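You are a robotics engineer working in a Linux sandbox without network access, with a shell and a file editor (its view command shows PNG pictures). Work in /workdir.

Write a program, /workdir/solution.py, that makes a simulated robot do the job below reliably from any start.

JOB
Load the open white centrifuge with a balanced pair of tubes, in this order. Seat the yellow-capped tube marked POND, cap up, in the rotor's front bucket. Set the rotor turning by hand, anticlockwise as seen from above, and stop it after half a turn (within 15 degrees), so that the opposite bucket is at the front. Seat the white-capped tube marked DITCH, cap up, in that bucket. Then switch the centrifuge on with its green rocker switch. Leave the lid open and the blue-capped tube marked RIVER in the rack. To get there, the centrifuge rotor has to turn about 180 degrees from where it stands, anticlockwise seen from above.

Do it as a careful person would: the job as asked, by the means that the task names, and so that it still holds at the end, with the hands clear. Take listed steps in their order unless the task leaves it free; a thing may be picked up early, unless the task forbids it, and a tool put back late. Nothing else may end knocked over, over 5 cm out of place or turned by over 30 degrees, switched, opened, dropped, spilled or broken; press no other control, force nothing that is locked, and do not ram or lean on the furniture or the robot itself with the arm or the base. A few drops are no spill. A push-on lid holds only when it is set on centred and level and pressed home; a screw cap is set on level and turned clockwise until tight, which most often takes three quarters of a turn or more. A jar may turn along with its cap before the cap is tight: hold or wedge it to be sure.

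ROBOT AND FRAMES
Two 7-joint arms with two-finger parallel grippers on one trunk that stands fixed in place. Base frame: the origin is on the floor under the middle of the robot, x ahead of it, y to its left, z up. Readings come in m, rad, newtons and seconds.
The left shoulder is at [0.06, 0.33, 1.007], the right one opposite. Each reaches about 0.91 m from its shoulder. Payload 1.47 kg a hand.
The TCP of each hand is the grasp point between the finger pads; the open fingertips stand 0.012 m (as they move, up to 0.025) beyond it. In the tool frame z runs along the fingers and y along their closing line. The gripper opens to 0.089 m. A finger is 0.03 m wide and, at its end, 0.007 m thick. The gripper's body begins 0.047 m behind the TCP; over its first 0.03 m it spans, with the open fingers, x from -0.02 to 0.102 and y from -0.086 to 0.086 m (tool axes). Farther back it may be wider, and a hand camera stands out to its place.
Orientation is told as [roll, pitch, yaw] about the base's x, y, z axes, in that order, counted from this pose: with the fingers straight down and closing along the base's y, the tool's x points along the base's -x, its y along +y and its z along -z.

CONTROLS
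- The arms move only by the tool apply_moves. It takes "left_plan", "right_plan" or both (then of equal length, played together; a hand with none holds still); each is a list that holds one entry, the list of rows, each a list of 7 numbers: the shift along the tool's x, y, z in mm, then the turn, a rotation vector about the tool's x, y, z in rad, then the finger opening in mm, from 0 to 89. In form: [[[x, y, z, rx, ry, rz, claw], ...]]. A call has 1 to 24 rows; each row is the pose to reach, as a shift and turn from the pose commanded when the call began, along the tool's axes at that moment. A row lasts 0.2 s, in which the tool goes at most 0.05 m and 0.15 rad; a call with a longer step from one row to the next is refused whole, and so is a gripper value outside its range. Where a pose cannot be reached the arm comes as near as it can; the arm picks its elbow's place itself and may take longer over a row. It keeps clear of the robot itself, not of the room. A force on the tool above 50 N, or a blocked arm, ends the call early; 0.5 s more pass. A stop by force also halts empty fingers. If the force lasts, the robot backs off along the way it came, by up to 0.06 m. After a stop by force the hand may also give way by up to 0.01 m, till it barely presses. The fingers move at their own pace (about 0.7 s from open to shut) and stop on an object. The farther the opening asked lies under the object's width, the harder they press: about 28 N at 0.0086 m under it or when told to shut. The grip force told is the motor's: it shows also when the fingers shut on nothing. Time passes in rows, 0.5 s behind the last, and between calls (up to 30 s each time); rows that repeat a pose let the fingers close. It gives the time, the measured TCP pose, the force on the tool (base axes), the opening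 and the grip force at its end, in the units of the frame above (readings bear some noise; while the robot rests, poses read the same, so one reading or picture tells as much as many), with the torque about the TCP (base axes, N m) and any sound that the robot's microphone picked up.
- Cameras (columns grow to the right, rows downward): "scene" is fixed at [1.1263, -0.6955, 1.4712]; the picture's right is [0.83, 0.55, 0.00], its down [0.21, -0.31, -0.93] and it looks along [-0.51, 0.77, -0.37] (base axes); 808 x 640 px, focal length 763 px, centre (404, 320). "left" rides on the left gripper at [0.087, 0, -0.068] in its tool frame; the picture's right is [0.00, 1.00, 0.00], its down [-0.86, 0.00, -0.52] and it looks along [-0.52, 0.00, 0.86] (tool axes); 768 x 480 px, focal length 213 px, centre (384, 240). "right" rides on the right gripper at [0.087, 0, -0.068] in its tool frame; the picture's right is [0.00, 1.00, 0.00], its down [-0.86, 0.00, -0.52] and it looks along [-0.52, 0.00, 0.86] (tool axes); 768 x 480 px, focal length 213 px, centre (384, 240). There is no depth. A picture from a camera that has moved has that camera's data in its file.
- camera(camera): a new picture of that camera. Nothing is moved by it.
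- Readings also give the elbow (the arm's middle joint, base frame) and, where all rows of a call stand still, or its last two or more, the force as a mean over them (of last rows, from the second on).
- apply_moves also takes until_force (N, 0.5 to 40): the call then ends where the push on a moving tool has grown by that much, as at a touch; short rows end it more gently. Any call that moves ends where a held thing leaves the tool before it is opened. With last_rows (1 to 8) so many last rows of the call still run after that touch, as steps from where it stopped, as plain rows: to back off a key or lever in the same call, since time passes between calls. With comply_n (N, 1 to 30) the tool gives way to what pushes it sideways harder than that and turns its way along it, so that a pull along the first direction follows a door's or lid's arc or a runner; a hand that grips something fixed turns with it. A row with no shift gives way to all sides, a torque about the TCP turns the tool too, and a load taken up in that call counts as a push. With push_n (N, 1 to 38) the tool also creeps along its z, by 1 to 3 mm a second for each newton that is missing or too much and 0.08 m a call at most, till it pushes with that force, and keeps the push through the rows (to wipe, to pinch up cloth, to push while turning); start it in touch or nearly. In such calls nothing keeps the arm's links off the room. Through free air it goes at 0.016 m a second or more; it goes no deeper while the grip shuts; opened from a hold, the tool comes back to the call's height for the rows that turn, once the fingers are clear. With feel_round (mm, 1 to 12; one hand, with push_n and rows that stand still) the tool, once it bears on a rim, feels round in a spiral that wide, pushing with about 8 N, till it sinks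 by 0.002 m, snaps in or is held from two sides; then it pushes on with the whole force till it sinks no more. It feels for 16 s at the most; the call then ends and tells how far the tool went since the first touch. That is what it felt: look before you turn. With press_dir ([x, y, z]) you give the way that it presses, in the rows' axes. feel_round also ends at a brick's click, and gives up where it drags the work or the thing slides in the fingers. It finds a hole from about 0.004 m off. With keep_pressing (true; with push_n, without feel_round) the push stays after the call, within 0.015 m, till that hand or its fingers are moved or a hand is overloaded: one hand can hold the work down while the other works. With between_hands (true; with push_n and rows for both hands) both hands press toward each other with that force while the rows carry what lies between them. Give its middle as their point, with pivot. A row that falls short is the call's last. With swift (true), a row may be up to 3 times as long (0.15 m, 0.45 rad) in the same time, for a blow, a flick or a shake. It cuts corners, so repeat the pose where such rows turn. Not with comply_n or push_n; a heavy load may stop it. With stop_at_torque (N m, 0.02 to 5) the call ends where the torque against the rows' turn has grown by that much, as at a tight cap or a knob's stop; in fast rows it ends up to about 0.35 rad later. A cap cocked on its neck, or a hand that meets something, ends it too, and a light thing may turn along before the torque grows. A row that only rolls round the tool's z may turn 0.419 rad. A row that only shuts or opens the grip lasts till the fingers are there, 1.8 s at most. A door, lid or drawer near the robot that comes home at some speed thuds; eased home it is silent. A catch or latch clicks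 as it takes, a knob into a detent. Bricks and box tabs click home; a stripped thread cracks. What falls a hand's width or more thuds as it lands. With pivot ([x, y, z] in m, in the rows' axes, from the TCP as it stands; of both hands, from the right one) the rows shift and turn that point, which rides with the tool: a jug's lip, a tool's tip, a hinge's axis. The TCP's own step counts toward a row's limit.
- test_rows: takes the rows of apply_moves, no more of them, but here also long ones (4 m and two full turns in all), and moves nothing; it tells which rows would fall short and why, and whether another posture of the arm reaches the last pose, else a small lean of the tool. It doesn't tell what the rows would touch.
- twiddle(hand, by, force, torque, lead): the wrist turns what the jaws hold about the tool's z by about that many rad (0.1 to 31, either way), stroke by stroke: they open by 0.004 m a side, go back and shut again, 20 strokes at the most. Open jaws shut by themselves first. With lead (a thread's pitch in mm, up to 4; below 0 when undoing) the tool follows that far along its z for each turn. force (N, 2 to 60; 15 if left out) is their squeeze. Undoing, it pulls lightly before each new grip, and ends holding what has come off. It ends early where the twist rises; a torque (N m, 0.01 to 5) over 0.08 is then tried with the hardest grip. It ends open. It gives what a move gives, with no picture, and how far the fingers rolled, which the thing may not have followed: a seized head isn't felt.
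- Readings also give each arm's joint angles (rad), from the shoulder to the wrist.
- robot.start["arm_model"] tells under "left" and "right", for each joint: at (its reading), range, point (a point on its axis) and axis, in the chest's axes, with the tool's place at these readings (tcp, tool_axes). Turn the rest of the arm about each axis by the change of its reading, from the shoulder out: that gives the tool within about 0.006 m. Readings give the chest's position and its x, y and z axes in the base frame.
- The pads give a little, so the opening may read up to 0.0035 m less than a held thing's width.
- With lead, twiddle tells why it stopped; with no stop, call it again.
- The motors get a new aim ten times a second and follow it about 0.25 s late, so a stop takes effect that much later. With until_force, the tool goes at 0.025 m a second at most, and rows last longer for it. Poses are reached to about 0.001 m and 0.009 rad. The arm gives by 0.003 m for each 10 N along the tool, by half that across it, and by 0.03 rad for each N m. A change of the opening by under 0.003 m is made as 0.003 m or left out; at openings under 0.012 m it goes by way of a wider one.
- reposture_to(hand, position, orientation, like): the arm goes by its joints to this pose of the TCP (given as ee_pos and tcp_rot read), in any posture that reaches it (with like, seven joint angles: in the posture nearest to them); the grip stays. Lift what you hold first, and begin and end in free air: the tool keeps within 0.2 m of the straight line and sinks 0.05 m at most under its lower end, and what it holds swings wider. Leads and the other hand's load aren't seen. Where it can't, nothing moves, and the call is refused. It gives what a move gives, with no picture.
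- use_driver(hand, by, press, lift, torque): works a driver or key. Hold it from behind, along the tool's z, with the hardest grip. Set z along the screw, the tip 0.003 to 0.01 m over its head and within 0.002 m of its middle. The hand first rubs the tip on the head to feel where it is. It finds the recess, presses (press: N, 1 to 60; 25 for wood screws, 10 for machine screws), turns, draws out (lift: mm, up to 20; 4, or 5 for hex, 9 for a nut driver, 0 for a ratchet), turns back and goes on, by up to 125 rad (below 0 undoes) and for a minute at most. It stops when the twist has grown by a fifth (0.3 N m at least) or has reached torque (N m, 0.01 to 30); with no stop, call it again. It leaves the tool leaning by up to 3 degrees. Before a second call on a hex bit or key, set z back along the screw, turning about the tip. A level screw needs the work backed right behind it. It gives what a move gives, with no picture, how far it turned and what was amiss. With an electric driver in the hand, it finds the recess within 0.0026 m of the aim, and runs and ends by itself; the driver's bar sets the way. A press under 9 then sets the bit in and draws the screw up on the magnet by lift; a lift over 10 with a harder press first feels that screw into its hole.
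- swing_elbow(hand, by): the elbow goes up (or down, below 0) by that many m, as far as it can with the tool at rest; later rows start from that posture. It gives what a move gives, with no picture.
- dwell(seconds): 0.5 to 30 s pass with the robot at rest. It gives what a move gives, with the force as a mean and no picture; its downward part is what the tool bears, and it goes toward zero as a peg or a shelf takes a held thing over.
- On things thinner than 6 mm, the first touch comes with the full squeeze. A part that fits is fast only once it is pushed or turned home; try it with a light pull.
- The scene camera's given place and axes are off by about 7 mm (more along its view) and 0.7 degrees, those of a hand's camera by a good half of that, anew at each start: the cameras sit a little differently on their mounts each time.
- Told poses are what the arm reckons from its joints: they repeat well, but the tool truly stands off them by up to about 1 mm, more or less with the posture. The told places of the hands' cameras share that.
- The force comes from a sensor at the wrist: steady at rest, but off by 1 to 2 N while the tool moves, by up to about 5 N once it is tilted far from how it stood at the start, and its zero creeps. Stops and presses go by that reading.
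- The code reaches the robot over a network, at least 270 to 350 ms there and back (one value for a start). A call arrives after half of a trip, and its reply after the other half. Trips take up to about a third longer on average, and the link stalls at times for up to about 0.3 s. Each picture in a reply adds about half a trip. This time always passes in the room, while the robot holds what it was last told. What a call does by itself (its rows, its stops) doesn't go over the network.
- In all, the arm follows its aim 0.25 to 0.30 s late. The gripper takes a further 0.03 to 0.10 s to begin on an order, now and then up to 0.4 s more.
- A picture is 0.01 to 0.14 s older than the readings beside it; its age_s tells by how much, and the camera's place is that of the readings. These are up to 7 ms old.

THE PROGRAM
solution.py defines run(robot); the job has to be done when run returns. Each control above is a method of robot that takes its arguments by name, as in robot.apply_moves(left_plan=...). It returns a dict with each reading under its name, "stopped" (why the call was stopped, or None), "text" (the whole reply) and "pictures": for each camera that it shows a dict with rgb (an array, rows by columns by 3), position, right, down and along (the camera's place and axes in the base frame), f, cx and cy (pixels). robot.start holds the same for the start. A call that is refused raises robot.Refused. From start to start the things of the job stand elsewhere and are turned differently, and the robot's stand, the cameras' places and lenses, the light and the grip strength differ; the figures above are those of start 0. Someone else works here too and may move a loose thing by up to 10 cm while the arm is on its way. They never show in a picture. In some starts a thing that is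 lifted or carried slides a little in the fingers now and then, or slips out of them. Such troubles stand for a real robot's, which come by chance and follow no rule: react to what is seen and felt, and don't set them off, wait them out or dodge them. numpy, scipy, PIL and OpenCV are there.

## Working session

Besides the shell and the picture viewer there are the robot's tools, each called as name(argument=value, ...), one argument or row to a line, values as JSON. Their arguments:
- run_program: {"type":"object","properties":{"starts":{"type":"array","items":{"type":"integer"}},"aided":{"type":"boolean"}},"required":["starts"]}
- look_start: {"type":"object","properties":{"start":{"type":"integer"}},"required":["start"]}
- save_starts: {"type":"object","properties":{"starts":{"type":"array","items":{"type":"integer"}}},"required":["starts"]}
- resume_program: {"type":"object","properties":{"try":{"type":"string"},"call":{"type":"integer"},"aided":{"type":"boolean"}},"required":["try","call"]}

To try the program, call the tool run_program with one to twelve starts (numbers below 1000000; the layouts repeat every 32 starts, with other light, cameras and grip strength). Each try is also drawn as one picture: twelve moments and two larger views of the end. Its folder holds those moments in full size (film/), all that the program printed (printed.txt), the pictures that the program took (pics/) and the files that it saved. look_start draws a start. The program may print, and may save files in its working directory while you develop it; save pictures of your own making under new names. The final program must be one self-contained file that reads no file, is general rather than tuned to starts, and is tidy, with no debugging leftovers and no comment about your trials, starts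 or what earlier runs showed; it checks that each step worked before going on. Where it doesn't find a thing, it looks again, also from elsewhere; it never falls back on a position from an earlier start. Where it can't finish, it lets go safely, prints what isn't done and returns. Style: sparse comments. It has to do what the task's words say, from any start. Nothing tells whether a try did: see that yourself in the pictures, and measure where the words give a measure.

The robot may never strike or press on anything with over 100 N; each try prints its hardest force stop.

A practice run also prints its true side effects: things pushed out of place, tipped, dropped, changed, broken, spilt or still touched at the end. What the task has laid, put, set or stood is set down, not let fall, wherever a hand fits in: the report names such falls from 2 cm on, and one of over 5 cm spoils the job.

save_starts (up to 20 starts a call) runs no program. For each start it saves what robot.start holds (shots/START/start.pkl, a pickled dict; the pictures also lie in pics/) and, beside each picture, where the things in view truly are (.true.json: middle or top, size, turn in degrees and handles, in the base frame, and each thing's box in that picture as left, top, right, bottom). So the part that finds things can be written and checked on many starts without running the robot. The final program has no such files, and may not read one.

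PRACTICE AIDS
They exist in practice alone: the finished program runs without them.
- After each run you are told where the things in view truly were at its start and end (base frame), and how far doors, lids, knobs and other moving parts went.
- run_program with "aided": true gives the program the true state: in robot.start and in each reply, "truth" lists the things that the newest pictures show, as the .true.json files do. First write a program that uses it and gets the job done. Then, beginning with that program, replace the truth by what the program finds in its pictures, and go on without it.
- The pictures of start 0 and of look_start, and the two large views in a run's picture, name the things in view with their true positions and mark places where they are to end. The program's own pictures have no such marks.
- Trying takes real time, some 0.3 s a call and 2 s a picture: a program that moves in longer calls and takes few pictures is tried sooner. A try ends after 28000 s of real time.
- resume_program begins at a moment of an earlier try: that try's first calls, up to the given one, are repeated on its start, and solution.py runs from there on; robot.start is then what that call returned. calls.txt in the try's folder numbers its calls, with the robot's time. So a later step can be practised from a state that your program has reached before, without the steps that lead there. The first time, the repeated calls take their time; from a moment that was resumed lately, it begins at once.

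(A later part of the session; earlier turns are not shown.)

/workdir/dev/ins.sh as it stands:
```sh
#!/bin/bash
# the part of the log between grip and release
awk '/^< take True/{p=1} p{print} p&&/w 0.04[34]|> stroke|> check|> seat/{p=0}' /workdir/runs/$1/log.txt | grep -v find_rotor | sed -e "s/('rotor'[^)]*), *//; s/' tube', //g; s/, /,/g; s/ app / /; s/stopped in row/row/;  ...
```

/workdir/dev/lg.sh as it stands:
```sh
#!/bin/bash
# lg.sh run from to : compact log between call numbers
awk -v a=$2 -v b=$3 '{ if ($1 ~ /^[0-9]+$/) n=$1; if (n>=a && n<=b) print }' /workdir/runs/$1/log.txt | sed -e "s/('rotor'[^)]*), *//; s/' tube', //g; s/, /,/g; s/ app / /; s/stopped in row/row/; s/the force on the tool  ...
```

```bash
cd /workdir; dev/lg.sh 016_start6 1 110
```

```text
 1 t3.5 l [0.2843,0.1476,1.2918] R(h0 t0) F [0.0,-0.3,-0.1] w 0.0888 q [0.2,-0.4,0.3,1.4,0.1,2.1,0.5] 
 1 t3.5 r [0.3614,-0.1503,1.2456] R(h-0 t0) F [0.1,-0.2,-0.2] w 0.0888 q [0.7,-0.2,-0.1,1.5,-0.0,1.9,0.6] 
 2 t6.0 l [0.3308,0.2895,1.297] R(h-0 t50) F [0.8,-0.5,-0.6] w 0.0888 q [0.2,-1.1,0.0,2.2,-0.1,1.2,0.2] 
 2 t6.0 r [0.3302,-0.2901,1.2958] R(h0 t50) F [-0.1,0.6,-0.1] w 0.0888 q [0.6,-1.1,-0.1,2.2,-0.5,1.3,0.5] 
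 3 pic left [([0.628,-0.159,0.973],0),([0.628,-0.243,0.973],0)]
 mount_error () -> [0.0057,-0.002,0.0079,-0.0,-0.0001,0.0]
 4 pic right [([0.628,-0.159,0.973],0),([0.628,-0.243,0.973],0)]
 mount_error () -> [0.0021,0.0013,-0.0049,0.0007,-0.0009,-0.002]
 find_case () -> (53.3808,Frame([0.8426 0.1707 0.9059] 0.2))
 find_case () -> (49.3183,Frame([0.8443 0.1676 0.9047] -0.1))
 find_case () -> (52.9337,Frame([0.8462 0.1709 0.9067] 0.3))
 find_case () -> (47.8154,Frame([0.8442 0.1707 0.9075] -0.1))
 5 t11.8 l [0.7081,0.1716,1.2225] R(h0 t50) F [-0.2,-0.3,-0.2] w 0.0888 q [0.1,0.1,0.3,1.6,-0.4,0.6,0.5] 
 6 pic left [([0.628,-0.159,0.973],0),([0.628,-0.243,0.973],0),([0.628,-0.117,0.973],0)]
 mount_error () -> [0.0057,-0.002,0.0079,0.0001,-0.0,0.0001]
 find_rotor () -> (Frame([0.8406 0.1693 0.9096] 0.2),-0.0039)
 find_rack () -> (0.6029,Frame([ 0.6272 -0.1831 0.9096] 90.6))
 find_rack () -> (0.7081,Frame([ 0.6256 -0.1829 0.9096] 90.4))
 find_rack () -> (0.4009,Frame([ 0.6323 -0.1819 0.9096] 88.2))
 find_rack () -> (0.7353,Frame([ 0.6262 -0.1785 0.9096] 89.2))
> seat (yellow)
 7 t16.4 l [0.5273,-0.1195,1.1992] R(h-31 t55) F [0.6,0.0,0.0] w 0.0888 q [0.3,0.0,0.5,1.8,-0.5,0.4,0.6] 
 8 pic left [([0.628,-0.159,0.973],0),([0.628,-0.243,0.973],0),([0.628,-0.117,0.973],0)]
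 mount_error () -> [0.0057,-0.002,0.0079,0.0002,0.0001,0.0011]
 find_rack () -> (0.7582,Frame([ 0.627 -0.1804 0.9096] 89.6))
 find_cap (yellow) -> [0.6277,-0.1603,1.0316]
 find_cap (white) -> [0.6279,-0.2446,1.0316]
 find_tubes () -> {yellow: [0.6277,-0.1603,1.0316],white: [0.6279,-0.2446,1.0316],blue: [0.6274,-0.1174,1.0316]}
> plan_grasp ([0.6277,-0.1603,1.0316],([0.6279,-0.2446,1.0316],[0.6274,-0.1174,1.0316]))
< plan_grasp (left,R(h-0 t66),0.0290,False)
 9 t20.0 l [0.6182,-0.16,1.199] R(h-1 t66) F [0.2,-0.4,-0.3] w 0.0321 q [0.7,0.5,0.4,1.2,-1.3,1.0,1.4] 
> take (left,yellow,[0.6277,-0.1603,1.0316],R(h-0 t66),0.0290,[0.0,0.0,0.064])
 10 t21.9 l [0.6182,-0.1606,1.0705] R(h-0 t66) F [0.4,-0.6,-0.2] w 0.0321 q [0.7,0.5,0.3,1.4,-1.5,0.9,1.7] 
 11 pic left [([0.628,-0.159,0.973],0),([0.628,-0.243,0.973],0),([0.628,-0.117,0.973],0)]
 find_cap (yellow) -> [0.6282,-0.1601,1.0316]
 12 t23.6 l [0.6193,-0.1597,1.0709] R(h-0 t66) F [0.0,-0.3,-0.4] w 0.0321 q [0.7,0.5,0.3,1.4,-1.5,0.9,1.7] 
 13 t29.3 l [0.6194,-0.1597,1.0066] R(h-0 t66) F [0.2,-0.1,-0.4] w 0.0321 q [0.7,0.6,0.3,1.5,-1.6,0.9,1.9] 
 14 pic left [([0.628,-0.159,0.973],0),([0.628,-0.243,0.973],0),([0.628,-0.117,0.973],0)]
 find_cap (yellow) -> [0.6283,-0.1601,1.0321]
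 15 t32.7 l [0.6261,-0.1606,1.0044] R(h-0 t66) F [0.2,-0.2,-0.2] w 0.0239 q [0.7,0.6,0.3,1.5,-1.6,0.9,1.9] 
 16 t34.2 l [0.6263,-0.1604,1.0043] R(h-0 t66) F [0.2,-0.1,-0.4] w 0.0155 q [0.7,0.6,0.3,1.5,-1.6,0.9,1.9] 
< take True
 17 t36.1 l [0.6259,-0.1606,1.0739] R(h-0 t66) F [0.0,-0.5,-0.4] w 0.0155 q [0.7,0.5,0.3,1.4,-1.5,0.9,1.7] 
> lower_in (left,yellow,fn,0.0650,-0.2355)
 18 t41.3 l [0.7267,0.1703,1.1932] R(h-13 t66) F [0.2,-0.2,-0.9] w 0.0155 q [-0.1,0.1,0.3,1.9,-0.3,0.0,0.2] 
 19 pic left [([0.728,0.17,1.162],0),([0.628,-0.243,0.973],0),([0.628,-0.117,0.973],0)]
 find_rotor () -> (Frame([0.8408 0.1691 0.9103] 0.2),-0.0038)
 find_cap (yellow) -> [0.7287,0.1691,1.2213]
 find_foot () -> [0.7287,0.1691,1.1033]
 20 t43.3 l [0.7291,0.1708,1.187] R(h-13 t66) F [0.2,-0.2,0.5] w 0.0155 q [-0.1,0.1,0.3,1.9,-0.3,-0.0,0.2] 
 21 t47.7 l [0.7284,0.1696,1.1279] R(h-13 t66) F [-0.7,-0.9,1.4] w 0.0155 q [0.2,0.2,-0.1,2.0,-0.5,-0.2,0.4] STOP row 16 (left hand): until
 22 t49.8 l [0.7277,0.1702,1.193] R(h-13 t66) F [0.1,-0.2,-0.1] w 0.0155 q [-0.1,0.1,0.3,1.9,-0.3,0.0,0.2] 
 23 pic left [([0.729,0.17,1.161],0),([0.628,-0.243,0.973],0),([0.628,-0.117,0.973],0)]
 find_rotor () -> (Frame([0.8409 0.1689 0.9101] 0.2),-0.0037)
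 find_cap (yellow) -> [0.7296,0.1686,1.2206]
 find_foot () -> [0.7296,0.1686,1.1026]
 24 t51.9 l [0.7291,0.1717,1.186] R(h-14 t66) F [0.3,0.0,-0.7] w 0.0155 q [-0.1,0.1,0.4,1.9,-0.2,-0.0,0.2] 
 25 t53.0 l [0.7289,0.1706,1.1875] R(h-13 t66) F [1.0,0.0,-0.5] w 0.0155 q [-0.1,0.1,0.3,1.9,-0.3,-0.0,0.2] 
 26 t57.5 l [0.7286,0.1721,1.1277] R(h-13 t66) F [-0.7,-0.5,1.4] w 0.0155 q [0.2,0.2,-0.1,2.0,-0.4,-0.2,0.4] STOP row 16 (left hand): until
 27 t59.6 l [0.7285,0.1715,1.1933] R(h-13 t66) F [0.0,-0.5,-0.7] w 0.0155 q [-0.1,0.1,0.3,1.9,-0.3,0.0,0.2] 
 28 pic left [([0.73,0.171,1.162],0),([0.628,-0.243,0.973],0),([0.628,-0.117,0.973],0)]
 find_rotor () -> (Frame([0.8408 0.1691 0.9101] 0.2),-0.0039)
 find_cap (yellow) -> [0.7303,0.1699,1.221]
 find_foot () -> [0.7303,0.1699,1.103]
 29 t61.9 l [0.7293,0.167,1.1868] R(h-14 t66) F [0.0,-0.2,-0.5] w 0.0155 q [-0.1,0.1,0.3,1.9,-0.3,-0.0,0.2] 
 30 t66.3 l [0.7285,0.1665,1.1277] R(h-13 t66) F [-0.9,-0.3,0.8] w 0.0155 q [0.3,0.2,-0.1,2.0,-0.5,-0.2,0.5] STOP row 16 (left hand): until
 31 t68.5 l [0.7287,0.1678,1.1927] R(h-13 t66) F [0.0,-0.8,-0.3] w 0.0155 q [-0.1,0.1,0.3,1.9,-0.3,0.0,0.2] 
 32 pic left [([0.73,0.167,1.161],0),([0.628,-0.243,0.973],0),([0.628,-0.117,0.973],0)]
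 find_rotor () -> (Frame([0.8407 0.169 0.9104] 0.2),0.0029)
 find_cap (yellow) -> [0.7306,0.1659,1.2206]
 find_foot () -> [0.7306,0.1659,1.1026]
 33 t70.5 l [0.7304,0.1731,1.187] R(h-13 t66) F [-0.1,-0.3,-0.6] w 0.0155 q [-0.1,0.1,0.3,1.9,-0.3,-0.0,0.2] 
 34 t73.0 l [0.7313,0.1742,1.1757] R(h-13 t66) F [0.0,-0.3,0.2] w 0.0155 q [-0.1,0.1,0.3,1.9,-0.3,-0.0,0.2] STOP row 8 (left hand): until
 35 t74.4 l [0.7317,0.1742,1.1922] R(h-13 t66) F [-0.2,-0.7,-0.2] w 0.0155 q [-0.1,0.1,0.3,1.9,-0.2,0.0,0.2] 
 36 pic left [([0.733,0.174,1.161],0),([0.628,-0.243,0.973],0),([0.628,-0.117,0.973],0)]
 find_rotor () -> (Frame([0.8406 0.1691 0.9101] 0.2),0.0031)
 find_cap (yellow) -> [0.7333,0.1726,1.2205]
 find_foot () -> [0.7333,0.1726,1.1025]
 37 t76.4 l [0.7256,0.1698,1.1866] R(h-14 t66) F [-0.3,-0.3,-0.8] w 0.0155 q [-0.1,0.1,0.3,1.9,-0.2,-0.0,0.2] 
 38 t79.7 l [0.7261,0.1713,1.1541] R(h-13 t66) F [0.7,-0.9,-1.2] w 0.0155 q [0.1,0.1,0.1,1.9,-0.4,-0.1,0.4] STOP row 12 (left hand): until
 39 t81.4 l [0.7255,0.1706,1.1928] R(h-13 t66) F [-0.4,-0.6,-0.7] w 0.0155 q [-0.1,0.1,0.3,1.9,-0.3,0.0,0.2] 
 40 pic left [([0.728,0.171,1.161],0),([0.628,-0.243,0.973],0),([0.628,-0.117,0.973],0)]
 find_rotor () -> (Frame([0.841 0.1692 0.9099] 0.2),-0.0027)
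 find_cap (yellow) -> [0.7274,0.1693,1.2209]
 find_foot () -> [0.728,0.1699,1.1029]
 41 t83.5 l [0.7312,0.1688,1.1865] R(h-13 t66) F [0.0,-0.3,-0.2] w 0.0155 q [-0.1,0.1,0.3,1.9,-0.3,0.0,0.2] 
 42 t88.1 l [0.7308,0.1678,1.1267] R(h-14 t65) F [-0.3,-0.5,0.6] w 0.0155 q [0.1,0.2,0.0,2.0,-0.4,-0.1,0.3] STOP row 16 (left hand): until
 43 t90.2 l [0.7314,0.1685,1.192] R(h-14 t65) F [0.1,-0.4,-0.5] w 0.0155 q [-0.1,0.1,0.3,1.8,-0.2,0.0,0.2] 
 44 pic left [([0.732,0.168,1.161],0),([0.628,-0.243,0.973],0),([0.628,-0.117,0.973],0)]
 find_rotor () -> (Frame([0.8406 0.1691 0.9105] 0.2),0.0039)
 find_cap (yellow) -> [0.733,0.1671,1.2204]
 find_foot () -> [0.7322,0.1676,1.1024]
 45 t92.2 l [0.728,0.1746,1.1858] R(h-13 t66) F [0.0,-0.6,-0.5] w 0.0155 q [-0.1,0.1,0.3,1.9,-0.2,-0.0,0.2] 
 46 t94.6 l [0.7282,0.1739,1.1751] R(h-13 t66) F [0.0,-0.1,0.7] w 0.0155 q [-0.1,0.1,0.3,1.9,-0.3,-0.0,0.2] STOP row 8 (left hand): until
 47 t95.9 l [0.7289,0.1736,1.1925] R(h-14 t66) F [-0.1,-0.2,-0.6] w 0.0155 q [-0.2,0.1,0.4,1.9,-0.2,0.0,0.1] 
 48 pic left [([0.73,0.173,1.161],0),([0.628,-0.243,0.973],0),([0.628,-0.117,0.973],0)]
 find_rotor () -> (Frame([0.8408 0.1692 0.9102] 0.2),0.0039)
 find_cap (yellow) -> [0.7303,0.1728,1.2207]
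 find_foot () -> [0.7303,0.1728,1.1027]
 49 t97.9 l [0.7276,0.1676,1.1851] R(h-13 t65) F [0.0,-0.3,-1.1] w 0.0155 q [-0.1,0.1,0.3,1.9,-0.3,0.0,0.2] 
 50 t99.0 l [0.728,0.1665,1.1873] R(h-13 t66) F [0.3,-0.6,-0.2] w 0.0155 q [-0.1,0.1,0.3,1.9,-0.3,-0.0,0.2] 
 51 t103.6 l [0.7274,0.1671,1.1279] R(h-13 t66) F [0.0,-0.3,0.8] w 0.0155 q [0.2,0.2,-0.1,2.0,-0.5,-0.2,0.4] STOP row 16 (left hand): until
 52 t105.9 l [0.7275,0.1678,1.1923] R(h-13 t66) F [0.5,0.1,-0.5] w 0.0155 q [-0.1,0.1,0.3,1.9,-0.3,0.0,0.2] 
 53 pic left [([0.729,0.167,1.161],0),([0.628,-0.243,0.973],0),([0.628,-0.117,0.973],0)]
 find_rotor () -> (Frame([0.8406 0.1683 0.9103] 0.2),0.0089)
 find_cap (yellow) -> [0.7291,0.1661,1.2206]
 find_foot () -> [0.7293,0.1653,1.1026]
 54 t108.7 l [0.7326,0.1711,1.1868] R(h-14 t66) F [-0.2,0.2,-0.4] w 0.0155 q [-0.1,0.1,0.3,1.9,-0.2,0.0,0.2] 
 55 t110.6 l [0.7325,0.1727,1.1857] R(h-14 t66) F [-0.1,-0.4,-0.2] w 0.0155 q [-0.1,0.1,0.3,1.9,-0.2,0.0,0.2] 
 56 t113.0 l [0.7321,0.1724,1.1762] R(h-14 t66) F [0.4,-0.7,-0.1] w 0.0155 q [-0.1,0.1,0.3,1.9,-0.3,-0.0,0.2] STOP row 7 (left hand): until
 57 t114.3 l [0.7323,0.1727,1.1921] R(h-14 t66) F [0.2,-0.5,-0.4] w 0.0155 q [-0.1,0.1,0.3,1.9,-0.2,0.0,0.2] 
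 58 pic left [([0.733,0.173,1.16],2),([0.628,-0.243,0.973],0),([0.628,-0.117,0.973],0)]
 find_rotor () -> (Frame([0.8407 0.1692 0.9102] 0.2),0.0097)
 find_cap (yellow) -> [0.7348,0.1714,1.2195]
 find_foot () -> [0.7321,0.1721,1.1015]
 59 t116.3 l [0.7252,0.1717,1.1872] R(h-14 t67) F [0.0,-0.5,-0.7] w 0.0155 q [-0.1,0.1,0.3,1.9,-0.2,-0.1,0.2] 
 60 t118.7 l [0.7253,0.1721,1.176] R(h-13 t67) F [-0.1,-0.3,0.1] w 0.0155 q [0.0,0.1,0.1,1.9,-0.3,-0.1,0.3] STOP row 8 (left hand): until
 61 t120.1 l [0.7253,0.1727,1.1933] R(h-13 t67) F [0.3,0.3,-0.8] w 0.0155 q [-0.0,0.1,0.2,1.9,-0.3,-0.0,0.2] 
 62 pic left [([0.727,0.172,1.161],1),([0.628,-0.243,0.973],0),([0.628,-0.117,0.973],0)]
 find_rotor () -> (Frame([0.8405 0.1691 0.9105] 0.2),0.0096)
 find_cap (yellow) -> [0.7274,0.1707,1.2208]
 find_foot () -> [0.727,0.1714,1.1028]
 63 t122.0 l [0.7306,0.167,1.1871] R(h-14 t67) F [-0.5,0.1,-1.0] w 0.0155 q [-0.0,0.1,0.2,1.9,-0.3,-0.0,0.2] 
 64 t123.3 l [0.73,0.168,1.1866] R(h-14 t68) F [0.2,-0.6,-1.2] w 0.0155 q [0.0,0.1,0.2,1.9,-0.3,-0.1,0.3] 
 65 t127.6 l [0.7294,0.1691,1.1304] R(h-13 t67) F [-0.5,-0.2,0.8] w 0.0155 q [0.3,0.2,-0.1,2.0,-0.4,-0.2,0.3] STOP row 16 (left hand): until
 66 t130.7 l [0.7303,0.1685,1.194] R(h-13 t67) F [0.2,0.1,-0.3] w 0.0155 q [-0.0,0.1,0.2,1.9,-0.3,-0.0,0.2] 
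 67 pic left [([0.732,0.167,1.16],3),([0.628,-0.243,0.973],0),([0.628,-0.117,0.973],0)]
 find_rotor () -> (Frame([0.8407 0.1688 0.9104] 0.2),0.0090)
 find_cap (yellow) -> [0.7342,0.1658,1.2207]
 find_foot () -> [0.73,0.1667,1.1028]
 68 t133.4 l [0.7286,0.1746,1.1863] R(h-14 t69) F [0.5,0.0,-1.0] w 0.0155 q [-0.0,0.1,0.2,1.9,-0.3,-0.1,0.2] 
 69 t134.6 l [0.7288,0.1758,1.1881] R(h-13 t70) F [-0.3,0.1,-0.2] w 0.0155 q [0.0,0.1,0.2,1.9,-0.3,-0.1,0.3] 
 70 t138.1 l [0.7282,0.1753,1.1771] R(h-13 t70) F [0.1,-0.4,0.7] w 0.0155 q [0.1,0.1,0.1,1.9,-0.3,-0.2,0.3] STOP row 13 (left hand): until
 71 t139.4 l [0.7287,0.1751,1.1936] R(h-13 t70) F [0.7,-0.1,-0.7] w 0.0155 q [-0.0,0.1,0.2,1.9,-0.3,-0.1,0.2] 
< lower_in False
> put_back (left)
> lower_in (left,yellow,fn,0.0460,-0.0065)
 72 t144.4 l [0.623,-0.158,1.0682] R(h-1 t69) F [0.0,-0.4,-0.2] w 0.0155 q [0.8,0.5,0.2,1.5,-1.5,0.9,1.8] 
 73 pic left [([0.627,-0.157,1.032],8),([0.628,-0.243,0.973],0),([0.628,-0.117,0.973],0)]
 find_cap (yellow) -> [0.6336,-0.1591,1.0927]
 find_foot () -> None
 74 t146.5 l [0.6454,-0.1581,1.0695] R(h-1 t69) F [0.3,-0.5,-0.2] w 0.0155 q [0.7,0.6,0.1,1.4,-1.5,0.8,1.8] 
 75 pic left [([0.649,-0.157,1.034],8),([0.628,-0.243,0.973],0),([0.628,-0.117,0.973],0)]
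 find_cap (yellow) -> [0.6552,-0.1588,1.0944]
 find_foot () -> [0.6409,-0.1587,0.9773]
 76 t148.6 l [0.6212,-0.1606,1.0648] R(h-0 t77) F [0.4,-0.8,-0.4] w 0.0155 q [0.8,0.5,0.1,1.5,-1.7,0.9,2.0] 
 77 t149.7 l [0.6222,-0.1596,1.0632] R(h-0 t76) F [0.3,-0.4,-0.4] w 0.0155 q [0.8,0.5,0.1,1.5,-1.7,0.9,2.0] 
 78 pic left [([0.63,-0.159,1.028],2),([0.628,-0.243,0.973],0),([0.628,-0.117,0.973],0)]
 find_cap (yellow) -> [0.6306,-0.1606,1.0888]
 find_foot () -> [0.6287,-0.1602,0.9708]
 79 t151.7 l [0.6197,-0.1591,1.0642] R(h-1 t77) F [0.1,-0.3,-0.1] w 0.0155 q [0.8,0.5,0.1,1.5,-1.7,0.9,2.0] 
 80 t157.5 l [0.6204,-0.1605,1.0329] R(h-0 t77) F [0.1,-0.5,-0.5] w 0.0155 q [0.8,0.6,0.1,1.5,-1.7,0.9,2.0] 
 81 t161.5 l [0.6214,-0.1585,1.0337] R(h-0 t69) F [-0.1,-0.5,-0.2] w 0.0155 q [0.8,0.5,0.1,1.5,-1.6,0.9,1.9] 
 82 t165.8 l [0.6218,-0.1597,1.0198] R(h-1 t69) F [0.6,-0.7,-0.6] w 0.0155 q [0.8,0.6,0.1,1.5,-1.6,0.8,1.9] STOP row 17 (left hand): until
< lower_in True
 83 t167.5 l [0.622,-0.1597,1.0208] R(h-1 t69) F [0.3,-0.3,-0.2] w 0.0323 q [0.8,0.6,0.1,1.5,-1.6,0.8,1.9] 
 84 t170.8 l [0.6212,-0.1601,1.1994] R(h-1 t69) F [0.1,-0.1,-0.3] w 0.0323 q [0.8,0.5,0.2,1.2,-1.3,0.9,1.4] 
 85 t173.8 l [0.7044,0.1697,1.206] R(h0 t50) F [0.1,-0.4,-0.2] w 0.0888 q [0.2,0.1,0.1,1.6,-0.4,0.6,0.6] 
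 86 pic left [([0.619,-0.159,0.973],1),([0.623,-0.242,0.973],0),([0.619,-0.116,0.973],0)]
 find_rotor () -> (Frame([0.8405 0.169 0.9098] 0.2),0.0100)
 find_cap (yellow) -> None
 find_cap (yellow) -> None
 find_cap (yellow) -> None
 find_cap (yellow) -> None
 find_cap (white) -> None
 find_cap (white) -> None
 find_cap (white) -> None
 find_cap (white) -> None
 87 t176.0 l [0.6812,0.1876,1.2327] R(h0 t50) F [-0.3,-0.2,-0.3] w 0.0888 q [0.2,0.0,0.1,1.7,-0.4,0.6,0.5] 
 88 pic left [([0.619,-0.159,0.973],1),([0.623,-0.242,0.973],0),([0.619,-0.116,0.973],0)]
 find_rotor () -> (Frame([0.8406 0.1691 0.9097] 0.2),0.0103)
 find_cap (yellow) -> None
 find_cap (yellow) -> None
 find_cap (yellow) -> None
 find_cap (yellow) -> None
 find_cap (white) -> None
 find_cap (white) -> None
 find_cap (white) -> None
 find_cap (white) -> None
 89 t178.0 l [0.66,0.1393,1.2741] R(h0 t50) F [-0.1,-0.1,-0.3] w 0.0888 q [0.2,0.0,0.2,1.5,-0.4,0.8,0.6] 
 90 pic left [([0.619,-0.159,0.973],1),([0.623,-0.242,0.973],0),([0.619,-0.116,0.973],0)]
 find_rotor () -> (Frame([0.8408 0.1693 0.9094] 0.2),0.0096)
 find_cap (yellow) -> None
 find_cap (yellow) -> None
 find_cap (yellow) -> None
 find_cap (yellow) -> None
 find_cap (white) -> None
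 find_cap (white) -> None
 find_cap (white) -> None
 find_cap (white) -> None
 91 t181.3 l [0.5272,-0.1222,1.1995] R(h-30 t55) F [0.5,-0.3,-0.3] w 0.0888 q [0.4,0.0,0.4,1.8,-0.6,0.4,0.7] 
 92 pic left [([0.619,-0.159,0.973],1),([0.623,-0.242,0.973],0),([0.619,-0.116,0.973],0)]
 find_rack () -> (0.8007,Frame([ 0.6198 -0.1793 0.9096] 91.6))
 find_cap (yellow) -> [0.6189,-0.1591,1.0316]
 find_cap (white) -> [0.6228,-0.2437,1.0316]
 find_tubes () -> {yellow: [0.6189,-0.1591,1.0316],white: [0.6228,-0.2437,1.0316],blue: [0.618,-0.1163,1.0316]}
> plan_grasp ([0.6189,-0.1591,1.0316],([0.6228,-0.2437,1.0316],[0.618,-0.1163,1.0316]))
< plan_grasp (left,R(h2 t66),0.0290,False)
 93 t184.2 l [0.6095,-0.1589,1.1993] R(h1 t66) F [0.1,-0.2,-0.8] w 0.0316 q [0.7,0.5,0.3,1.2,-1.3,1.0,1.4] 
> take (left,yellow,[0.6189,-0.1591,1.0316],R(h2 t66),0.0290,[0.0,0.0,0.064])
 94 t186.2 l [0.6108,-0.1591,1.0702] R(h2 t66) F [0.1,-0.4,-0.1] w 0.0316 q [0.8,0.5,0.2,1.4,-1.4,0.9,1.7] 
 95 pic left [([0.619,-0.159,0.973],1),([0.623,-0.242,0.973],0),([0.619,-0.116,0.973],0)]
 find_cap (yellow) -> [0.6193,-0.1589,1.0317]
 96 t187.9 l [0.6094,-0.1602,1.0714] R(h2 t66) F [0.3,-0.2,-0.3] w 0.0316 q [0.8,0.5,0.2,1.4,-1.4,0.9,1.7] 
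 97 t189.3 l [0.611,-0.1591,1.0711] R(h1 t66) F [-0.1,-0.4,0.1] w 0.0316 q [0.7,0.5,0.2,1.5,-1.4,0.9,1.7] 
 98 t195.1 l [0.6099,-0.1588,1.006] R(h2 t66) F [-0.2,-0.1,-0.1] w 0.0316 q [0.8,0.6,0.2,1.5,-1.5,0.9,1.9] 
 99 pic left [([0.619,-0.159,0.973],1),([0.623,-0.242,0.973],0),([0.619,-0.116,0.973],0)]
 find_cap (yellow) -> [0.6194,-0.1589,1.0322]
 100 t198.6 l [0.6172,-0.1584,1.0043] R(h2 t66) F [-0.2,-0.5,-0.2] w 0.0237 q [0.8,0.6,0.2,1.5,-1.5,0.9,1.9] 
 101 t200.2 l [0.6169,-0.1586,1.0045] R(h2 t66) F [0.0,0.0,0.7] w 0.0155 q [0.8,0.6,0.2,1.5,-1.5,0.9,1.9] 
< take True
 102 t202.1 l [0.6174,-0.1587,1.0747] R(h2 t66) F [-0.1,-0.6,-0.3] w 0.0155 q [0.7,0.5,0.2,1.4,-1.4,0.9,1.7] 
> lower_in (left,yellow,fn,0.0650,-0.2376)
 103 t207.1 l [0.7273,0.1686,1.1913] R(h-14 t66) F [0.1,-0.7,-0.4] w 0.0155 q [-0.0,0.1,0.2,1.9,-0.2,0.0,0.2] 
 104 pic left [([0.732,0.168,1.151],21),([0.623,-0.242,0.973],0),([0.619,-0.116,0.973],0)]
 find_rotor () -> (Frame([0.8407 0.1694 0.9102] 0.2),0.0102)
 find_cap (yellow) -> [0.7448,0.1628,1.2137]
 find_foot () -> [0.7118,0.172,1.1008]
 105 t209.5 l [0.7212,0.1715,1.1888] R(h-14 t82) F [0.3,-0.2,-0.4] w 0.0155 q [0.6,0.2,-0.5,2.0,-0.2,-0.5,0.3] 
 106 pic left [([0.736,0.168,1.152],6),([0.623,-0.242,0.973],0),([0.619,-0.116,0.973],0)]
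 find_rotor () -> (Frame([0.8409 0.1689 0.9102] 0.2),0.0091)
 find_cap (yellow) -> [0.7394,0.1663,1.212]
 find_foot () -> [0.7312,0.167,1.0943]
 107 t211.5 l [0.72,0.1717,1.1905] R(h-14 t82) F [0.2,-0.5,-0.5] w 0.0155 q [0.7,0.2,-0.5,2.0,-0.2,-0.5,0.3] 
 108 t217.2 l [0.7204,0.1718,1.1586] R(h-14 t82) F [-0.2,-0.2,-0.1] w 0.0155 q [0.7,0.2,-0.5,2.1,-0.2,-0.6,0.2] 
 109 t223.0 l [0.7212,0.1749,1.1635] R(h-13 t70) F [8.5,-1.1,-2.5] w 0.016 q [0.3,0.1,-0.2,2.0,-0.4,-0.2,0.4] 
 110 t226.0 l [0.722,0.1749,1.1634] R(h-14 t69) F [0.1,0.0,-0.1] w 0.016 q [0.2,0.1,-0.0,2.0,-0.4,-0.2,0.4] STOP row 11 (left hand): until
```

```bash
cd /workdir; for r in 015_start0 015_start12 014_start7 015_start6; do echo $r; dev/ins.sh $r 130 | grep -E "STOP|take|w 0.04[34]" | head -12; done; grep -n "16\|21 " runs/016_start6/calls.txt | head -5
```

```text
015_start0
< take True
 20 t47.1 l [0.7703,0.223,1.1105] R(h-8 t65) F [-2.3,0.2,0.8] w 0.0156 STOP row 23 (left hand): until
 21 t49.0 l [0.7703,0.223,1.1107] R(h-9 t65) F [-2.4,0.3,0.1] w 0.0445 
< take True
 67 t160.9 l [0.7711,0.2248,1.112] R(h-8 t65) F [-2.3,0.0,0.7] w 0.0156 STOP row 23 (left hand): until
 68 t162.7 l [0.772,0.2252,1.112] R(h-8 t65) F [-2.4,0.0,0.1] w 0.0445 
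015_start12
< take True
 21 t46.7 l [0.7722,0.22,1.1111] R(h-9 t65) F [-0.2,0.0,0.7] w 0.0157 STOP row 23 (left hand): until
 22 t48.2 l [0.7722,0.22,1.1111] R(h-9 t65) F [-0.3,-0.1,0.0] w 0.0443 
< take True
 67 t158.6 l [0.7719,0.2221,1.1114] R(h-9 t64) F [-0.2,-0.3,0.3] w 0.0157 STOP row 23 (left hand): until
 68 t160.1 l [0.7719,0.2221,1.1114] R(h-9 t64) F [-0.3,0.0,-0.2] w 0.0443 
014_start7
< take True
 21 t43.5 l [0.391,0.6324,1.1125] R(h42 t64) F [-0.7,-0.1,1.0] w 0.0155 STOP row 23 (left hand): until
 22 t45.1 l [0.391,0.6324,1.1126] R(h42 t64) F [-0.4,-0.1,0.6] w 0.0446 
< take True
 70 t147.8 l [0.391,0.6306,1.1157] R(h42 t64) F [-0.4,0.4,1.3] w 0.0155 STOP row 21 (left hand): until
 71 t149.4 l [0.391,0.6306,1.1158] R(h42 t64) F [-0.8,0.0,0.9] w 0.0436 
015_start6
< take True
 22 t48.0 l [0.7207,0.1725,1.1146] R(h-14 t65) F [-1.2,-1.3,-0.4] w 0.0155 STOP row 22 (left hand): until
 23 t49.7 l [0.7212,0.1724,1.1154] R(h-13 t65) F [-1.1,0.1,0.3] w 0.0444 
< take True
 72 t156.5 l [0.7308,0.1717,1.1618] R(h-13 t71) F [-1.2,-1.0,0.1] w 0.0155 STOP row 11 (left hand): until
 77 t165.2 l [0.7309,0.171,1.159] R(h-14 t71) F [-0.8,-0.7,0.1] w 0.0155 STOP row 11 (left hand): until
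 82 t173.8 l [0.7322,0.1651,1.1826] R(h-13 t72) F [0.0,-0.3,-0.4] w 0.0155 STOP row 5 (left hand): until
 86 t178.9 l [0.7348,0.1736,1.1826] R(h-13 t71) F [0.2,-0.4,0.3] w 0.0155 STOP row 5 (left hand): until
 90 t184.5 l [0.7286,0.1697,1.1799] R(h-14 t71) F [0.3,-0.4,0.5] w 0.0155 STOP row 6 (left hand): until
 94 t189.9 l [0.7357,0.1684,1.1804] R(h-13 t71) F [-0.5,-0.6,0.0] w 0.0155 STOP row 5 (left hand): until
 98 t194.9 l [0.7321,0.1733,1.1808] R(h-13 t71) F [0.7,-1.2,0.8] w 0.0155 STOP row 5 (left hand): until
 102 t201.6 l [0.7302,0.1686,1.1549] R(h-13 t71) F [-3.9,1.3,-2.6] w 0.0155 STOP row 11 (left hand): until
7:7 16.4 s apply_moves
8:8 16.7 s camera
16:16 34.2 s apply_moves
21:21 47.7 s apply_moves
59:59 116.3 s apply_moves
```

```bash
cd /workdir; grep -E "^  (21|26|42) " runs/016_start6/log.txt; sed -n 18,24p runs/016_start6/calls.txt | cut -c1-400; diff <(sed -n '/def lower_in\|def insert/,/return False/p' runs/015_start0/solution.py) /dev/null | head -60
```

```text
  21 t47.7 app l [0.7284, 0.1696, 1.1279] R(h-13 t66) F [-0.7, -0.9, 1.4] w 0.0155 q [0.2, 0.2, -0.1, 2.0, -0.5, -0.2, 0.4] STOP stopped in row 16 (left hand): the force on the tool changed by as much as was asked; the   
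  26 t57.5 app l [0.7286, 0.1721, 1.1277] R(h-13 t66) F [-0.7, -0.5, 1.4] w 0.0155 q [0.2, 0.2, -0.1, 2.0, -0.4, -0.2, 0.4] STOP stopped in row 16 (left hand): the force on the tool changed by as much as was asked; the   
  42 t88.1 app l [0.7308, 0.1678, 1.1267] R(h-14 t65) F [-0.3, -0.5, 0.6] w 0.0155 q [0.1, 0.2, 0.0, 2.0, -0.4, -0.1, 0.3] STOP stopped in row 16 (left hand): the force on the tool changed by as much as was asked; the   
18 41.3 s apply_moves
19 41.6 s camera
20 43.3 s apply_moves
21 47.7 s apply_moves
22 49.8 s apply_moves
23 50.2 s camera
24 51.9 s apply_moves
1,182d0
<     def lower_in(self, hand, colour):
<         """Carry the held tube over the front bucket and set it down in it."""
<         heading, over_rim = self.bucket_heading(hand), self.bench + RIM_TOP + 0.025
<         axes = hand.upright(heading)
<         hand.move(hand.within_reach(hand.with_foot_at(np.r_[hand.held()[1, :2], over_rim], hand.axes)),
<                   hand.within_reach(hand.with_foot_at(np.r_[self.mouth()[:2], over_rim], axes)),
<                   hand.with_foot_at(self.mouth() + 0.014 * UP, axes), step=0.03)
<         blocked = 0
<         for attempt in range(12):
<             seen = self.aim(hand, colour)
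<             if not seen and attempt < 3:
<                 hand.move(hand.with_foot_at(self.mouth() + 0.014 * UP + 0.007 * level(attempt * 2.1), axes))
<                 continue
<             off = np.linalg.norm((hand.held()[1] - self.mouth())[:2])
<             axes = hand.upright(heading)
<             mouth = self.mouth() + 0.004 * (blocked > 1) * level(blocked * 2.4)
<             hand.move(hand.with_foot_at(mouth + 0.010 * UP, axes), exact=True)
<             if seen and off > 0.005 and attempt < 6:
<                 continue
<             hand.feel(*(hand.with_foot_at(mouth - depth * UP, axes)
<                         for depth in (0.008, BUCKET_DEPTH - 0.008, BUCKET_DEPTH + 0.010)))
<             if mouth[2] - hand.held()[1, 2] > BUCKET_DEPTH - 0.014:
<                 hand.grip(44)
<                 return
<             blocked += 1
<             hand.move(hand.with_foot_at(self.mouth() + 0.014 * UP, axes), step=0.012)
<         raise Unfinished(f"the {colour} tube did not go into the bucket")
< 
<     def seat(self, colour):
<         for _ in range(3):
<             try:
<                 hand = self.fetch(colour)
<                 if hand is None:
<                     raise Unfinished(f"the {colour} tube was not found")
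<                 self.lower_in(hand, colour)
<                 self.rise(hand, step=0.02)
<             except Dropped:
<                 raise Unfinished(f"the {colour} tube slipped out")
<             self.survey(colour, *self.seated)
<             if self.seated.get(colour) == self.front:
<                 return
<         raise Unfinished(f"the {colour} tube is not in the front bucket")
< 
<     def stroke(self, start, end):
<         """Lead a bucket from one angle to another between the open fingers, and stop it there."""
<         hand = self.main
<         turn = wrap(bearing(self.case.origin - hand.shoulder) - self.case.heading)
<         heading = self.case.heading + np.clip(turn, -8 * DEG, 8 * DEG)
<         axes = tool_axes(heading, 38 * DEG)
<         angles = np.linspace(start, end, int(abs(end - start) / (5 * DEG)) + 2)
<         poses = [(self.case.to_base(bucket_places(a)[0]) + 0.007 * UP - 0.006 * level(heading), axes) for a in angles]
<         clear = 0.075 * UP - 0.035 * level(heading)
<         hand.move(hand.within_reach((poses[0][0] + clear + 0.025 * UP, axes)),
<                   (poses[0][0] + 0.4 * clear, axes), opening=62)
<         if not hand.feel(poses[0], force=6):
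<             hand.grip(48)
<             hand.play(hand.rows(poses[1:] + poses[-1:] * 2), until_force=25)
<             hand.grip(66)
<         hand.move(hand.within_reach((hand.place + clear, axes)), step=0.02)
```

```bash
cd /workdir; dev/lg.sh 016_start6 109 175 | grep -v "find_rotor\|-> None" | sed 's/ q \[[^]]*\]//' | cut -c1-130 | head -120
```

```text
 109 t223.0 l [0.7212,0.1749,1.1635] R(h-13 t70) F [8.5,-1.1,-2.5] w 0.016 
 110 t226.0 l [0.722,0.1749,1.1634] R(h-14 t69) F [0.1,0.0,-0.1] w 0.016 STOP row 11 (left hand): until
 111 t227.7 l [0.7218,0.1745,1.2029] R(h-14 t69) F [-0.4,-0.2,-0.2] w 0.016 
 112 pic left [([0.736,0.172,1.162],8),([0.623,-0.242,0.973],0),([0.619,-0.116,0.973],0)]
 find_cap (yellow) -> [0.7425,0.1688,1.2212]
 find_foot () -> [0.7281,0.1728,1.1041]
 113 t230.0 l [0.7121,0.1767,1.1937] R(h-14 t77) F [0.4,-0.8,-0.2] w 0.016 
 114 t231.1 l [0.7128,0.1799,1.1928] R(h-13 t77) F [0.3,-0.4,-0.2] w 0.016 
 115 t236.8 l [0.7123,0.1778,1.1625] R(h-13 t77) F [0.4,-0.1,-0.5] w 0.016 
 116 t241.1 l [0.7172,0.1815,1.1668] R(h-14 t70) F [6.9,-0.4,-2.2] w 0.016 
 117 t244.2 l [0.7184,0.1819,1.1674] R(h-14 t69) F [0.3,0.3,0.1] w 0.016 STOP row 11 (left hand): until
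 118 t246.0 l [0.7184,0.1819,1.2044] R(h-14 t69) F [0.5,0.3,-0.3] w 0.016 
 119 pic left [([0.733,0.178,1.164],6),([0.623,-0.242,0.973],0),([0.619,-0.116,0.973],0)]
 find_cap (yellow) -> [0.7389,0.176,1.2223]
 find_foot () -> [0.7285,0.1784,1.1048]
 120 t248.5 l [0.7127,0.1817,1.1957] R(h-13 t74) F [0.3,0.3,-0.2] w 0.016 
 121 t249.7 l [0.712,0.1787,1.1943] R(h-14 t74) F [-0.1,0.1,-0.2] w 0.016 
 122 t255.4 l [0.7126,0.1803,1.1622] R(h-14 t74) F [0.1,-0.6,-0.3] w 0.016 
 123 t258.9 l [0.7159,0.1819,1.1639] R(h-14 t70) F [6.1,-1.4,-2.2] w 0.016 
 124 t264.3 l [0.7159,0.1813,1.1196] R(h-14 t69) F [1.6,-0.1,0.7] w 0.016 STOP row 23 (left hand): until
< lower_in True
 125 t266.1 l [0.7149,0.1807,1.12] R(h-14 t68) F [-0.2,-0.3,-0.1] w 0.0435 
 126 t268.3 l [0.7153,0.1808,1.1989] R(h-13 t68) F [-0.2,0.2,-0.4] w 0.0435 
 127 t270.1 l [0.7052,0.1686,1.2042] R(h0 t50) F [0.3,0.3,-0.4] w 0.0888 
 128 pic left [([0.728,0.179,1.079],0),([0.623,-0.242,0.973],0),([0.619,-0.116,0.973],0)]
 find_cap (yellow) -> [0.728,0.1787,1.1377]
> stroke (-0.0859,0.7854)
 129 t272.8 l [0.7107,0.1811,1.1215] R(h-8 t38) F [0.1,-0.1,-0.3] w 0.062 
 130 t278.5 l [0.7258,0.179,1.0916] R(h-8 t38) F [0.1,0.1,-0.2] w 0.062 
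 131 t280.0 l [0.7257,0.1792,1.0906] R(h-8 t38) F [-0.1,0.4,-0.3] w 0.048 
 132 t285.2 l [0.7568,0.0924,1.0926] R(h-8 t38) F [0.4,1.0,0.2] w 0.048 
 133 t286.7 l [0.7566,0.0921,1.0924] R(h-8 t38) F [0.2,-0.1,-0.5] w 0.0659 
 134 t288.6 l [0.7214,0.0972,1.1677] R(h-8 t38) F [0.0,0.5,-0.5] w 0.0659 
 135 t289.9 l [0.7213,0.0976,1.1997] R(h-8 t38) F [0.0,-0.3,-0.1] w 0.0659 
 136 t291.5 l [0.7059,0.1689,1.2035] R(h0 t50) F [-0.2,-0.3,0.0] w 0.0888 
 137 pic left [([0.76,0.091,1.079],0),([0.623,-0.242,0.973],0),([0.619,-0.116,0.973],0)]
 find_cap (yellow) -> [0.7601,0.09,1.1376]
> stroke (-0.7940,0.7854)
 138 t294.1 l [0.7435,0.2503,1.122] R(h-8 t38) F [-0.2,0.0,0.2] w 0.062 
 139 t299.9 l [0.757,0.2476,1.0906] R(h-8 t38) F [0.0,0.4,-0.4] w 0.062 
 140 t301.4 l [0.7569,0.2479,1.0902] R(h-8 t38) F [0.2,1.3,-0.7] w 0.048 
 141 t309.7 l [0.7576,0.0921,1.092] R(h-8 t38) F [-0.1,0.8,-0.1] w 0.048 
 142 t311.2 l [0.7576,0.0922,1.092] R(h-8 t38) F [-0.1,0.2,-0.3] w 0.0659 
 143 t313.4 l [0.7225,0.0959,1.1664] R(h-8 t38) F [-0.1,0.1,-0.5] w 0.0659 
 144 t315.3 l [0.7224,0.0967,1.1989] R(h-8 t38) F [0.1,-0.2,0.0] w 0.0659 
 145 t317.6 l [0.7065,0.1684,1.2047] R(h0 t50) F [0.0,-0.2,-0.1] w 0.0888 
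 146 pic left [([0.92,0.09,1.079],0),([0.623,-0.242,0.973],0),([0.619,-0.116,0.973],0)]
 find_cap (yellow) -> [0.9192,0.0898,1.1376]
> stroke (-0.7890,-0.0039)
 147 t320.4 l [0.7422,0.2496,1.1221] R(h-8 t38) F [0.0,0.1,-0.4] w 0.062 
 148 t326.2 l [0.757,0.2486,1.0911] R(h-8 t38) F [-0.3,-0.2,0.3] w 0.062 
 149 t327.9 l [0.757,0.2486,1.0912] R(h-8 t38) F [-0.1,0.1,-0.2] w 0.048 
 150 t332.7 l [0.7241,0.1698,1.0917] R(h-8 t38) F [-0.6,1.1,-0.6] w 0.048 
 151 t334.4 l [0.7241,0.1698,1.0918] R(h-8 t38) F [-0.3,-0.2,-0.2] w 0.0659 
 152 t337.1 l [0.6894,0.1746,1.1667] R(h-8 t38) F [-0.5,-0.2,-0.1] w 0.0659 
 153 t338.3 l [0.6891,0.175,1.1995] R(h-8 t38) F [-0.2,0.1,0.1] w 0.0659 
 154 t339.8 l [0.7061,0.1693,1.2036] R(h-0 t50) F [-0.6,0.2,-0.2] w 0.0888 
 155 pic left [([0.953,0.17,1.079],0),([0.623,-0.242,0.973],0),([0.619,-0.116,0.973],0)]
 find_cap (yellow) -> [0.9521,0.1689,1.1381]
> seat (white)
 156 t343.3 l [0.5191,-0.1253,1.1991] R(h-28 t55) F [0.0,0.1,-0.3] w 0.0888 
 157 pic left [([0.953,0.17,1.079],0),([0.623,-0.242,0.973],0),([0.619,-0.116,0.973],0)]
 find_rack () -> (0.8715,Frame([ 0.6198 -0.1795 0.9096] 91.4))
 find_cap (white) -> [0.6227,-0.2439,1.0316]
 find_tubes () -> {white: [0.6227,-0.2439,1.0316],blue: [0.6183,-0.1165,1.0316]}
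> plan_grasp ([0.6227,-0.2439,1.0316],([0.6183,-0.1165,1.0316]))
< plan_grasp (left,R(h-19 t66),0.0290,False)
 158 t346.5 l [0.6132,-0.2404,1.2015] R(h-19 t66) F [-0.2,-0.3,-0.2] w 0.0316 
> take (left,white,[0.6227,-0.2439,1.0316],R(h-19 t66),0.0290,[0.0,0.0,0.064])
 159 t348.4 l [0.6138,-0.2416,1.0708] R(h-19 t66) F [-0.2,-0.6,0.2] w 0.0316 
 160 pic left [([0.953,0.17,1.079],0),([0.623,-0.242,0.973],0),([0.619,-0.116,0.973],0)]
 find_cap (white) -> [0.6235,-0.2437,1.0318]
 161 t351.0 l [0.6151,-0.2402,1.0702] R(h-18 t66) F [-0.4,0.1,-0.1] w 0.0316 
 162 t356.9 l [0.615,-0.2417,1.0063] R(h-18 t66) F [-0.4,0.0,0.1] w 0.0316 
 163 pic left [([0.953,0.17,1.079],0),([0.623,-0.242,0.973],0),([0.619,-0.116,0.973],0)]
 find_cap (white) -> [0.6233,-0.2437,1.0321]
 164 t360.1 l [0.6211,-0.2428,1.0043] R(h-19 t66) F [-0.5,-0.1,-0.6] w 0.0237 
 165 t361.7 l [0.6212,-0.2427,1.0042] R(h-19 t66) F [-0.3,-0.1,-0.7] w 0.0155 
< take True
 166 t363.7 l [0.6211,-0.2426,1.0737] R(h-19 t66) F [-0.4,-0.1,-0.6] w 0.0155 
> lower_in (left,white,fn,0.0650,-0.2352)
 167 t370.1 l [0.7301,0.1706,1.1933] R(h-14 t66) F [-0.8,-0.4,-0.7] w 0.0155 
 168 pic left [([0.953,0.17,1.079],0),([0.732,0.17,1.162],0),([0.619,-0.116,0.973],0)]
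 find_cap (white) -> [0.7318,0.1697,1.2213]
 find_foot () -> [0.7318,0.1697,1.1033]
 169 t372.9 l [0.729,0.1696,1.1865] R(h-14 t66) F [-0.5,0.3,-1.0] w 0.0155 
 170 t377.4 l [0.7284,0.1697,1.1279] R(h-14 t66) F [-0.3,0.4,0.8] w 0.0155 STOP row 16 (left hand): until
 171 t379.5 l [0.7279,0.1706,1.1932] R(h-13 t66) F [-0.7,0.0,-0.8] w 0.0155 
 172 pic left [([0.953,0.17,1.079],0),([0.73,0.17,1.161],0),([0.619,-0.116,0.973],0)]
 find_cap (white) -> [0.7295,0.1688,1.2211]
 find_foot () -> [0.7295,0.1688,1.1031]
 173 t381.5 l [0.7296,0.1708,1.1863] R(h-14 t66) F [-0.9,0.0,-0.3] w 0.0155 
 174 t386.1 l [0.7292,0.1711,1.128] R(h-14 t66) F [-0.6,-0.1,0.9] w 0.0155 STOP row 16 (left hand): until
 175 t388.3 l [0.7288,0.172,1.1927] R(h-13 t66) F [-0.8,0.1,-0.8] w 0.0155 
```

```bash
cd /workdir; ls runs/016_start6/film; python3 -c "
import json;d=json.load(open('runs/016_start6/pics/000_scene.json'));print(d)"; cat dev/lib0.py | head -50
```

```text
00_0s.png
01_29s.png
02_53s.png
03_80s.png
04_111s.png
05_144s.png
06_199s.png
07_250s.png
08_310s.png
09_386s.png
10_483s.png
11_585s.png
{'position': [0.2675, 0.7596, 1.3312], 'right': [-0.9211, -0.3893, 0.0], 'down': [-0.0748, 0.1771, -0.9813], 'along': [0.382, -0.9039, -0.1923], 'f': 730.0, 'cx': 404.0, 'cy': 320.0, 'age_s': 0.062}
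import numpy as np, pickle, time
from scipy.spatial.transform import Rotation as Ro
np.set_printoptions(precision=4,suppress=True)
R0=np.diag([-1.,1,-1]); D=np.radians
def tool(psi,th):
    z=np.array([np.sin(th)*np.cos(psi),np.sin(th)*np.sin(psi),-np.cos(th)])
    x=np.array([np.cos(th)*np.cos(psi),np.cos(th)*np.sin(psi),np.sin(th)])
    return np.column_stack([x,np.cross(z,x),z])
class B:
    def __init__(s,robot):
        s.robot=robot; s.r=robot.start; s.truth=robot.start.get('truth'); s.g={'left':89,'right':89}
    def pose(s,h):
        r=s.r; return np.array(r[h+'_ee_pos']),Ro.from_euler('xyz',r[h+'_tcp_rot']).as_matrix()@R0
    def rec(s,r,h,tag):
        s.r=r
        ex={k:v for k,v in r.items() if not(k.startswith('left_') or k.startswith('right_') or k.startswith('chest') or 'allow' in k or k in('text','truth','pictures','t','stopped'))}
        print(tag,r['t'],h,r['stopped'],r[h+'_ee_pos'],'F',r[h+'_wrist_force'],'w',r[h+'_grip_width'],r[h+'_finger_force'],ex)
    def go(s,h,pts,g=None,step=.04,hold=0,tag='go',**kw):
        if g is not None: s.g[h]=g
        p,R=s.pose(h); seq=[]
        for p1,R1 in pts:
            p1=np.array(p1);w=Ro.from_matrix(R.T@R1).as_rotvec()
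            n=int(max(np.linalg.norm(p1-p)/step,np.linalg.norm(w)/.13))+1
            seq+=[(p+(p1-p)*k/n,R@Ro.from_rotvec(w*k/n).as_matrix()) for k in range(1,n+1)]
            p,R=p1,R1
        seq+=[(p,R)]*hold
        while seq:
            p0,Ra=s.pose(h)
            rows=[[*(1000*Ra.T@(p-p0)),*Ro.from_matrix(Ra.T@R).as_rotvec(),s.g[h]] for p,R in seq[:24]]
            seq=seq[24:]
            s.rec(s.robot.apply_moves(**{h+'_plan':[rows]},**kw),h,tag)
            if s.r['stopped']: break
    def grip(s,h,g):
        s.g[h]=g
        s.rec(s.robot.apply_moves(**{h+'_plan':[[[0,0,0,0,0,0,g]]*2]}),h,'grip')
    def roll(s):
        pl={}
        for h in('left','right'):
            sg=np.sign(s.r[h+'_joint angles'][6])*(1 if h=='left' else -1)
            pl[h+'_plan']=[[[0,0,0,0,0,sg*np.pi*k/9,89] for k in range(1,10)]]
        s.rec(s.robot.apply_moves(**pl),'left','roll')
    def look(s,c,names=('centrifuge tube','centrifuge rotor','tube rack','centrifuge power switch')):
        r=s.robot.camera(camera=c); s.truth=r.get('truth',[])
        print('   T',[(t['name'][-6:],t.get('centre'),t.get('tilt',t.get('now'))) for t in s.truth if t['name'] in names])
        return r
    def things(s,n): return [t for t in s.truth if t['name']==n]
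```

```bash
cd /workdir; python3 -c "
import cv2,numpy as np
ims=[]
for f in ['02_53s','03_80s','06_199s','09_386s']:
    im=cv2.imread('runs/016_start6/film/%s.png'%f); print(im.shape); ims.append(im)
cv2.imwrite('/tmp/m1.png',np.vstack([np.hstack(ims[:2]),np.hstack(ims[2:])]))
"
```

```text
(400, 640, 3)
(400, 640, 3)
(400, 640, 3)
(400, 640, 3)
```

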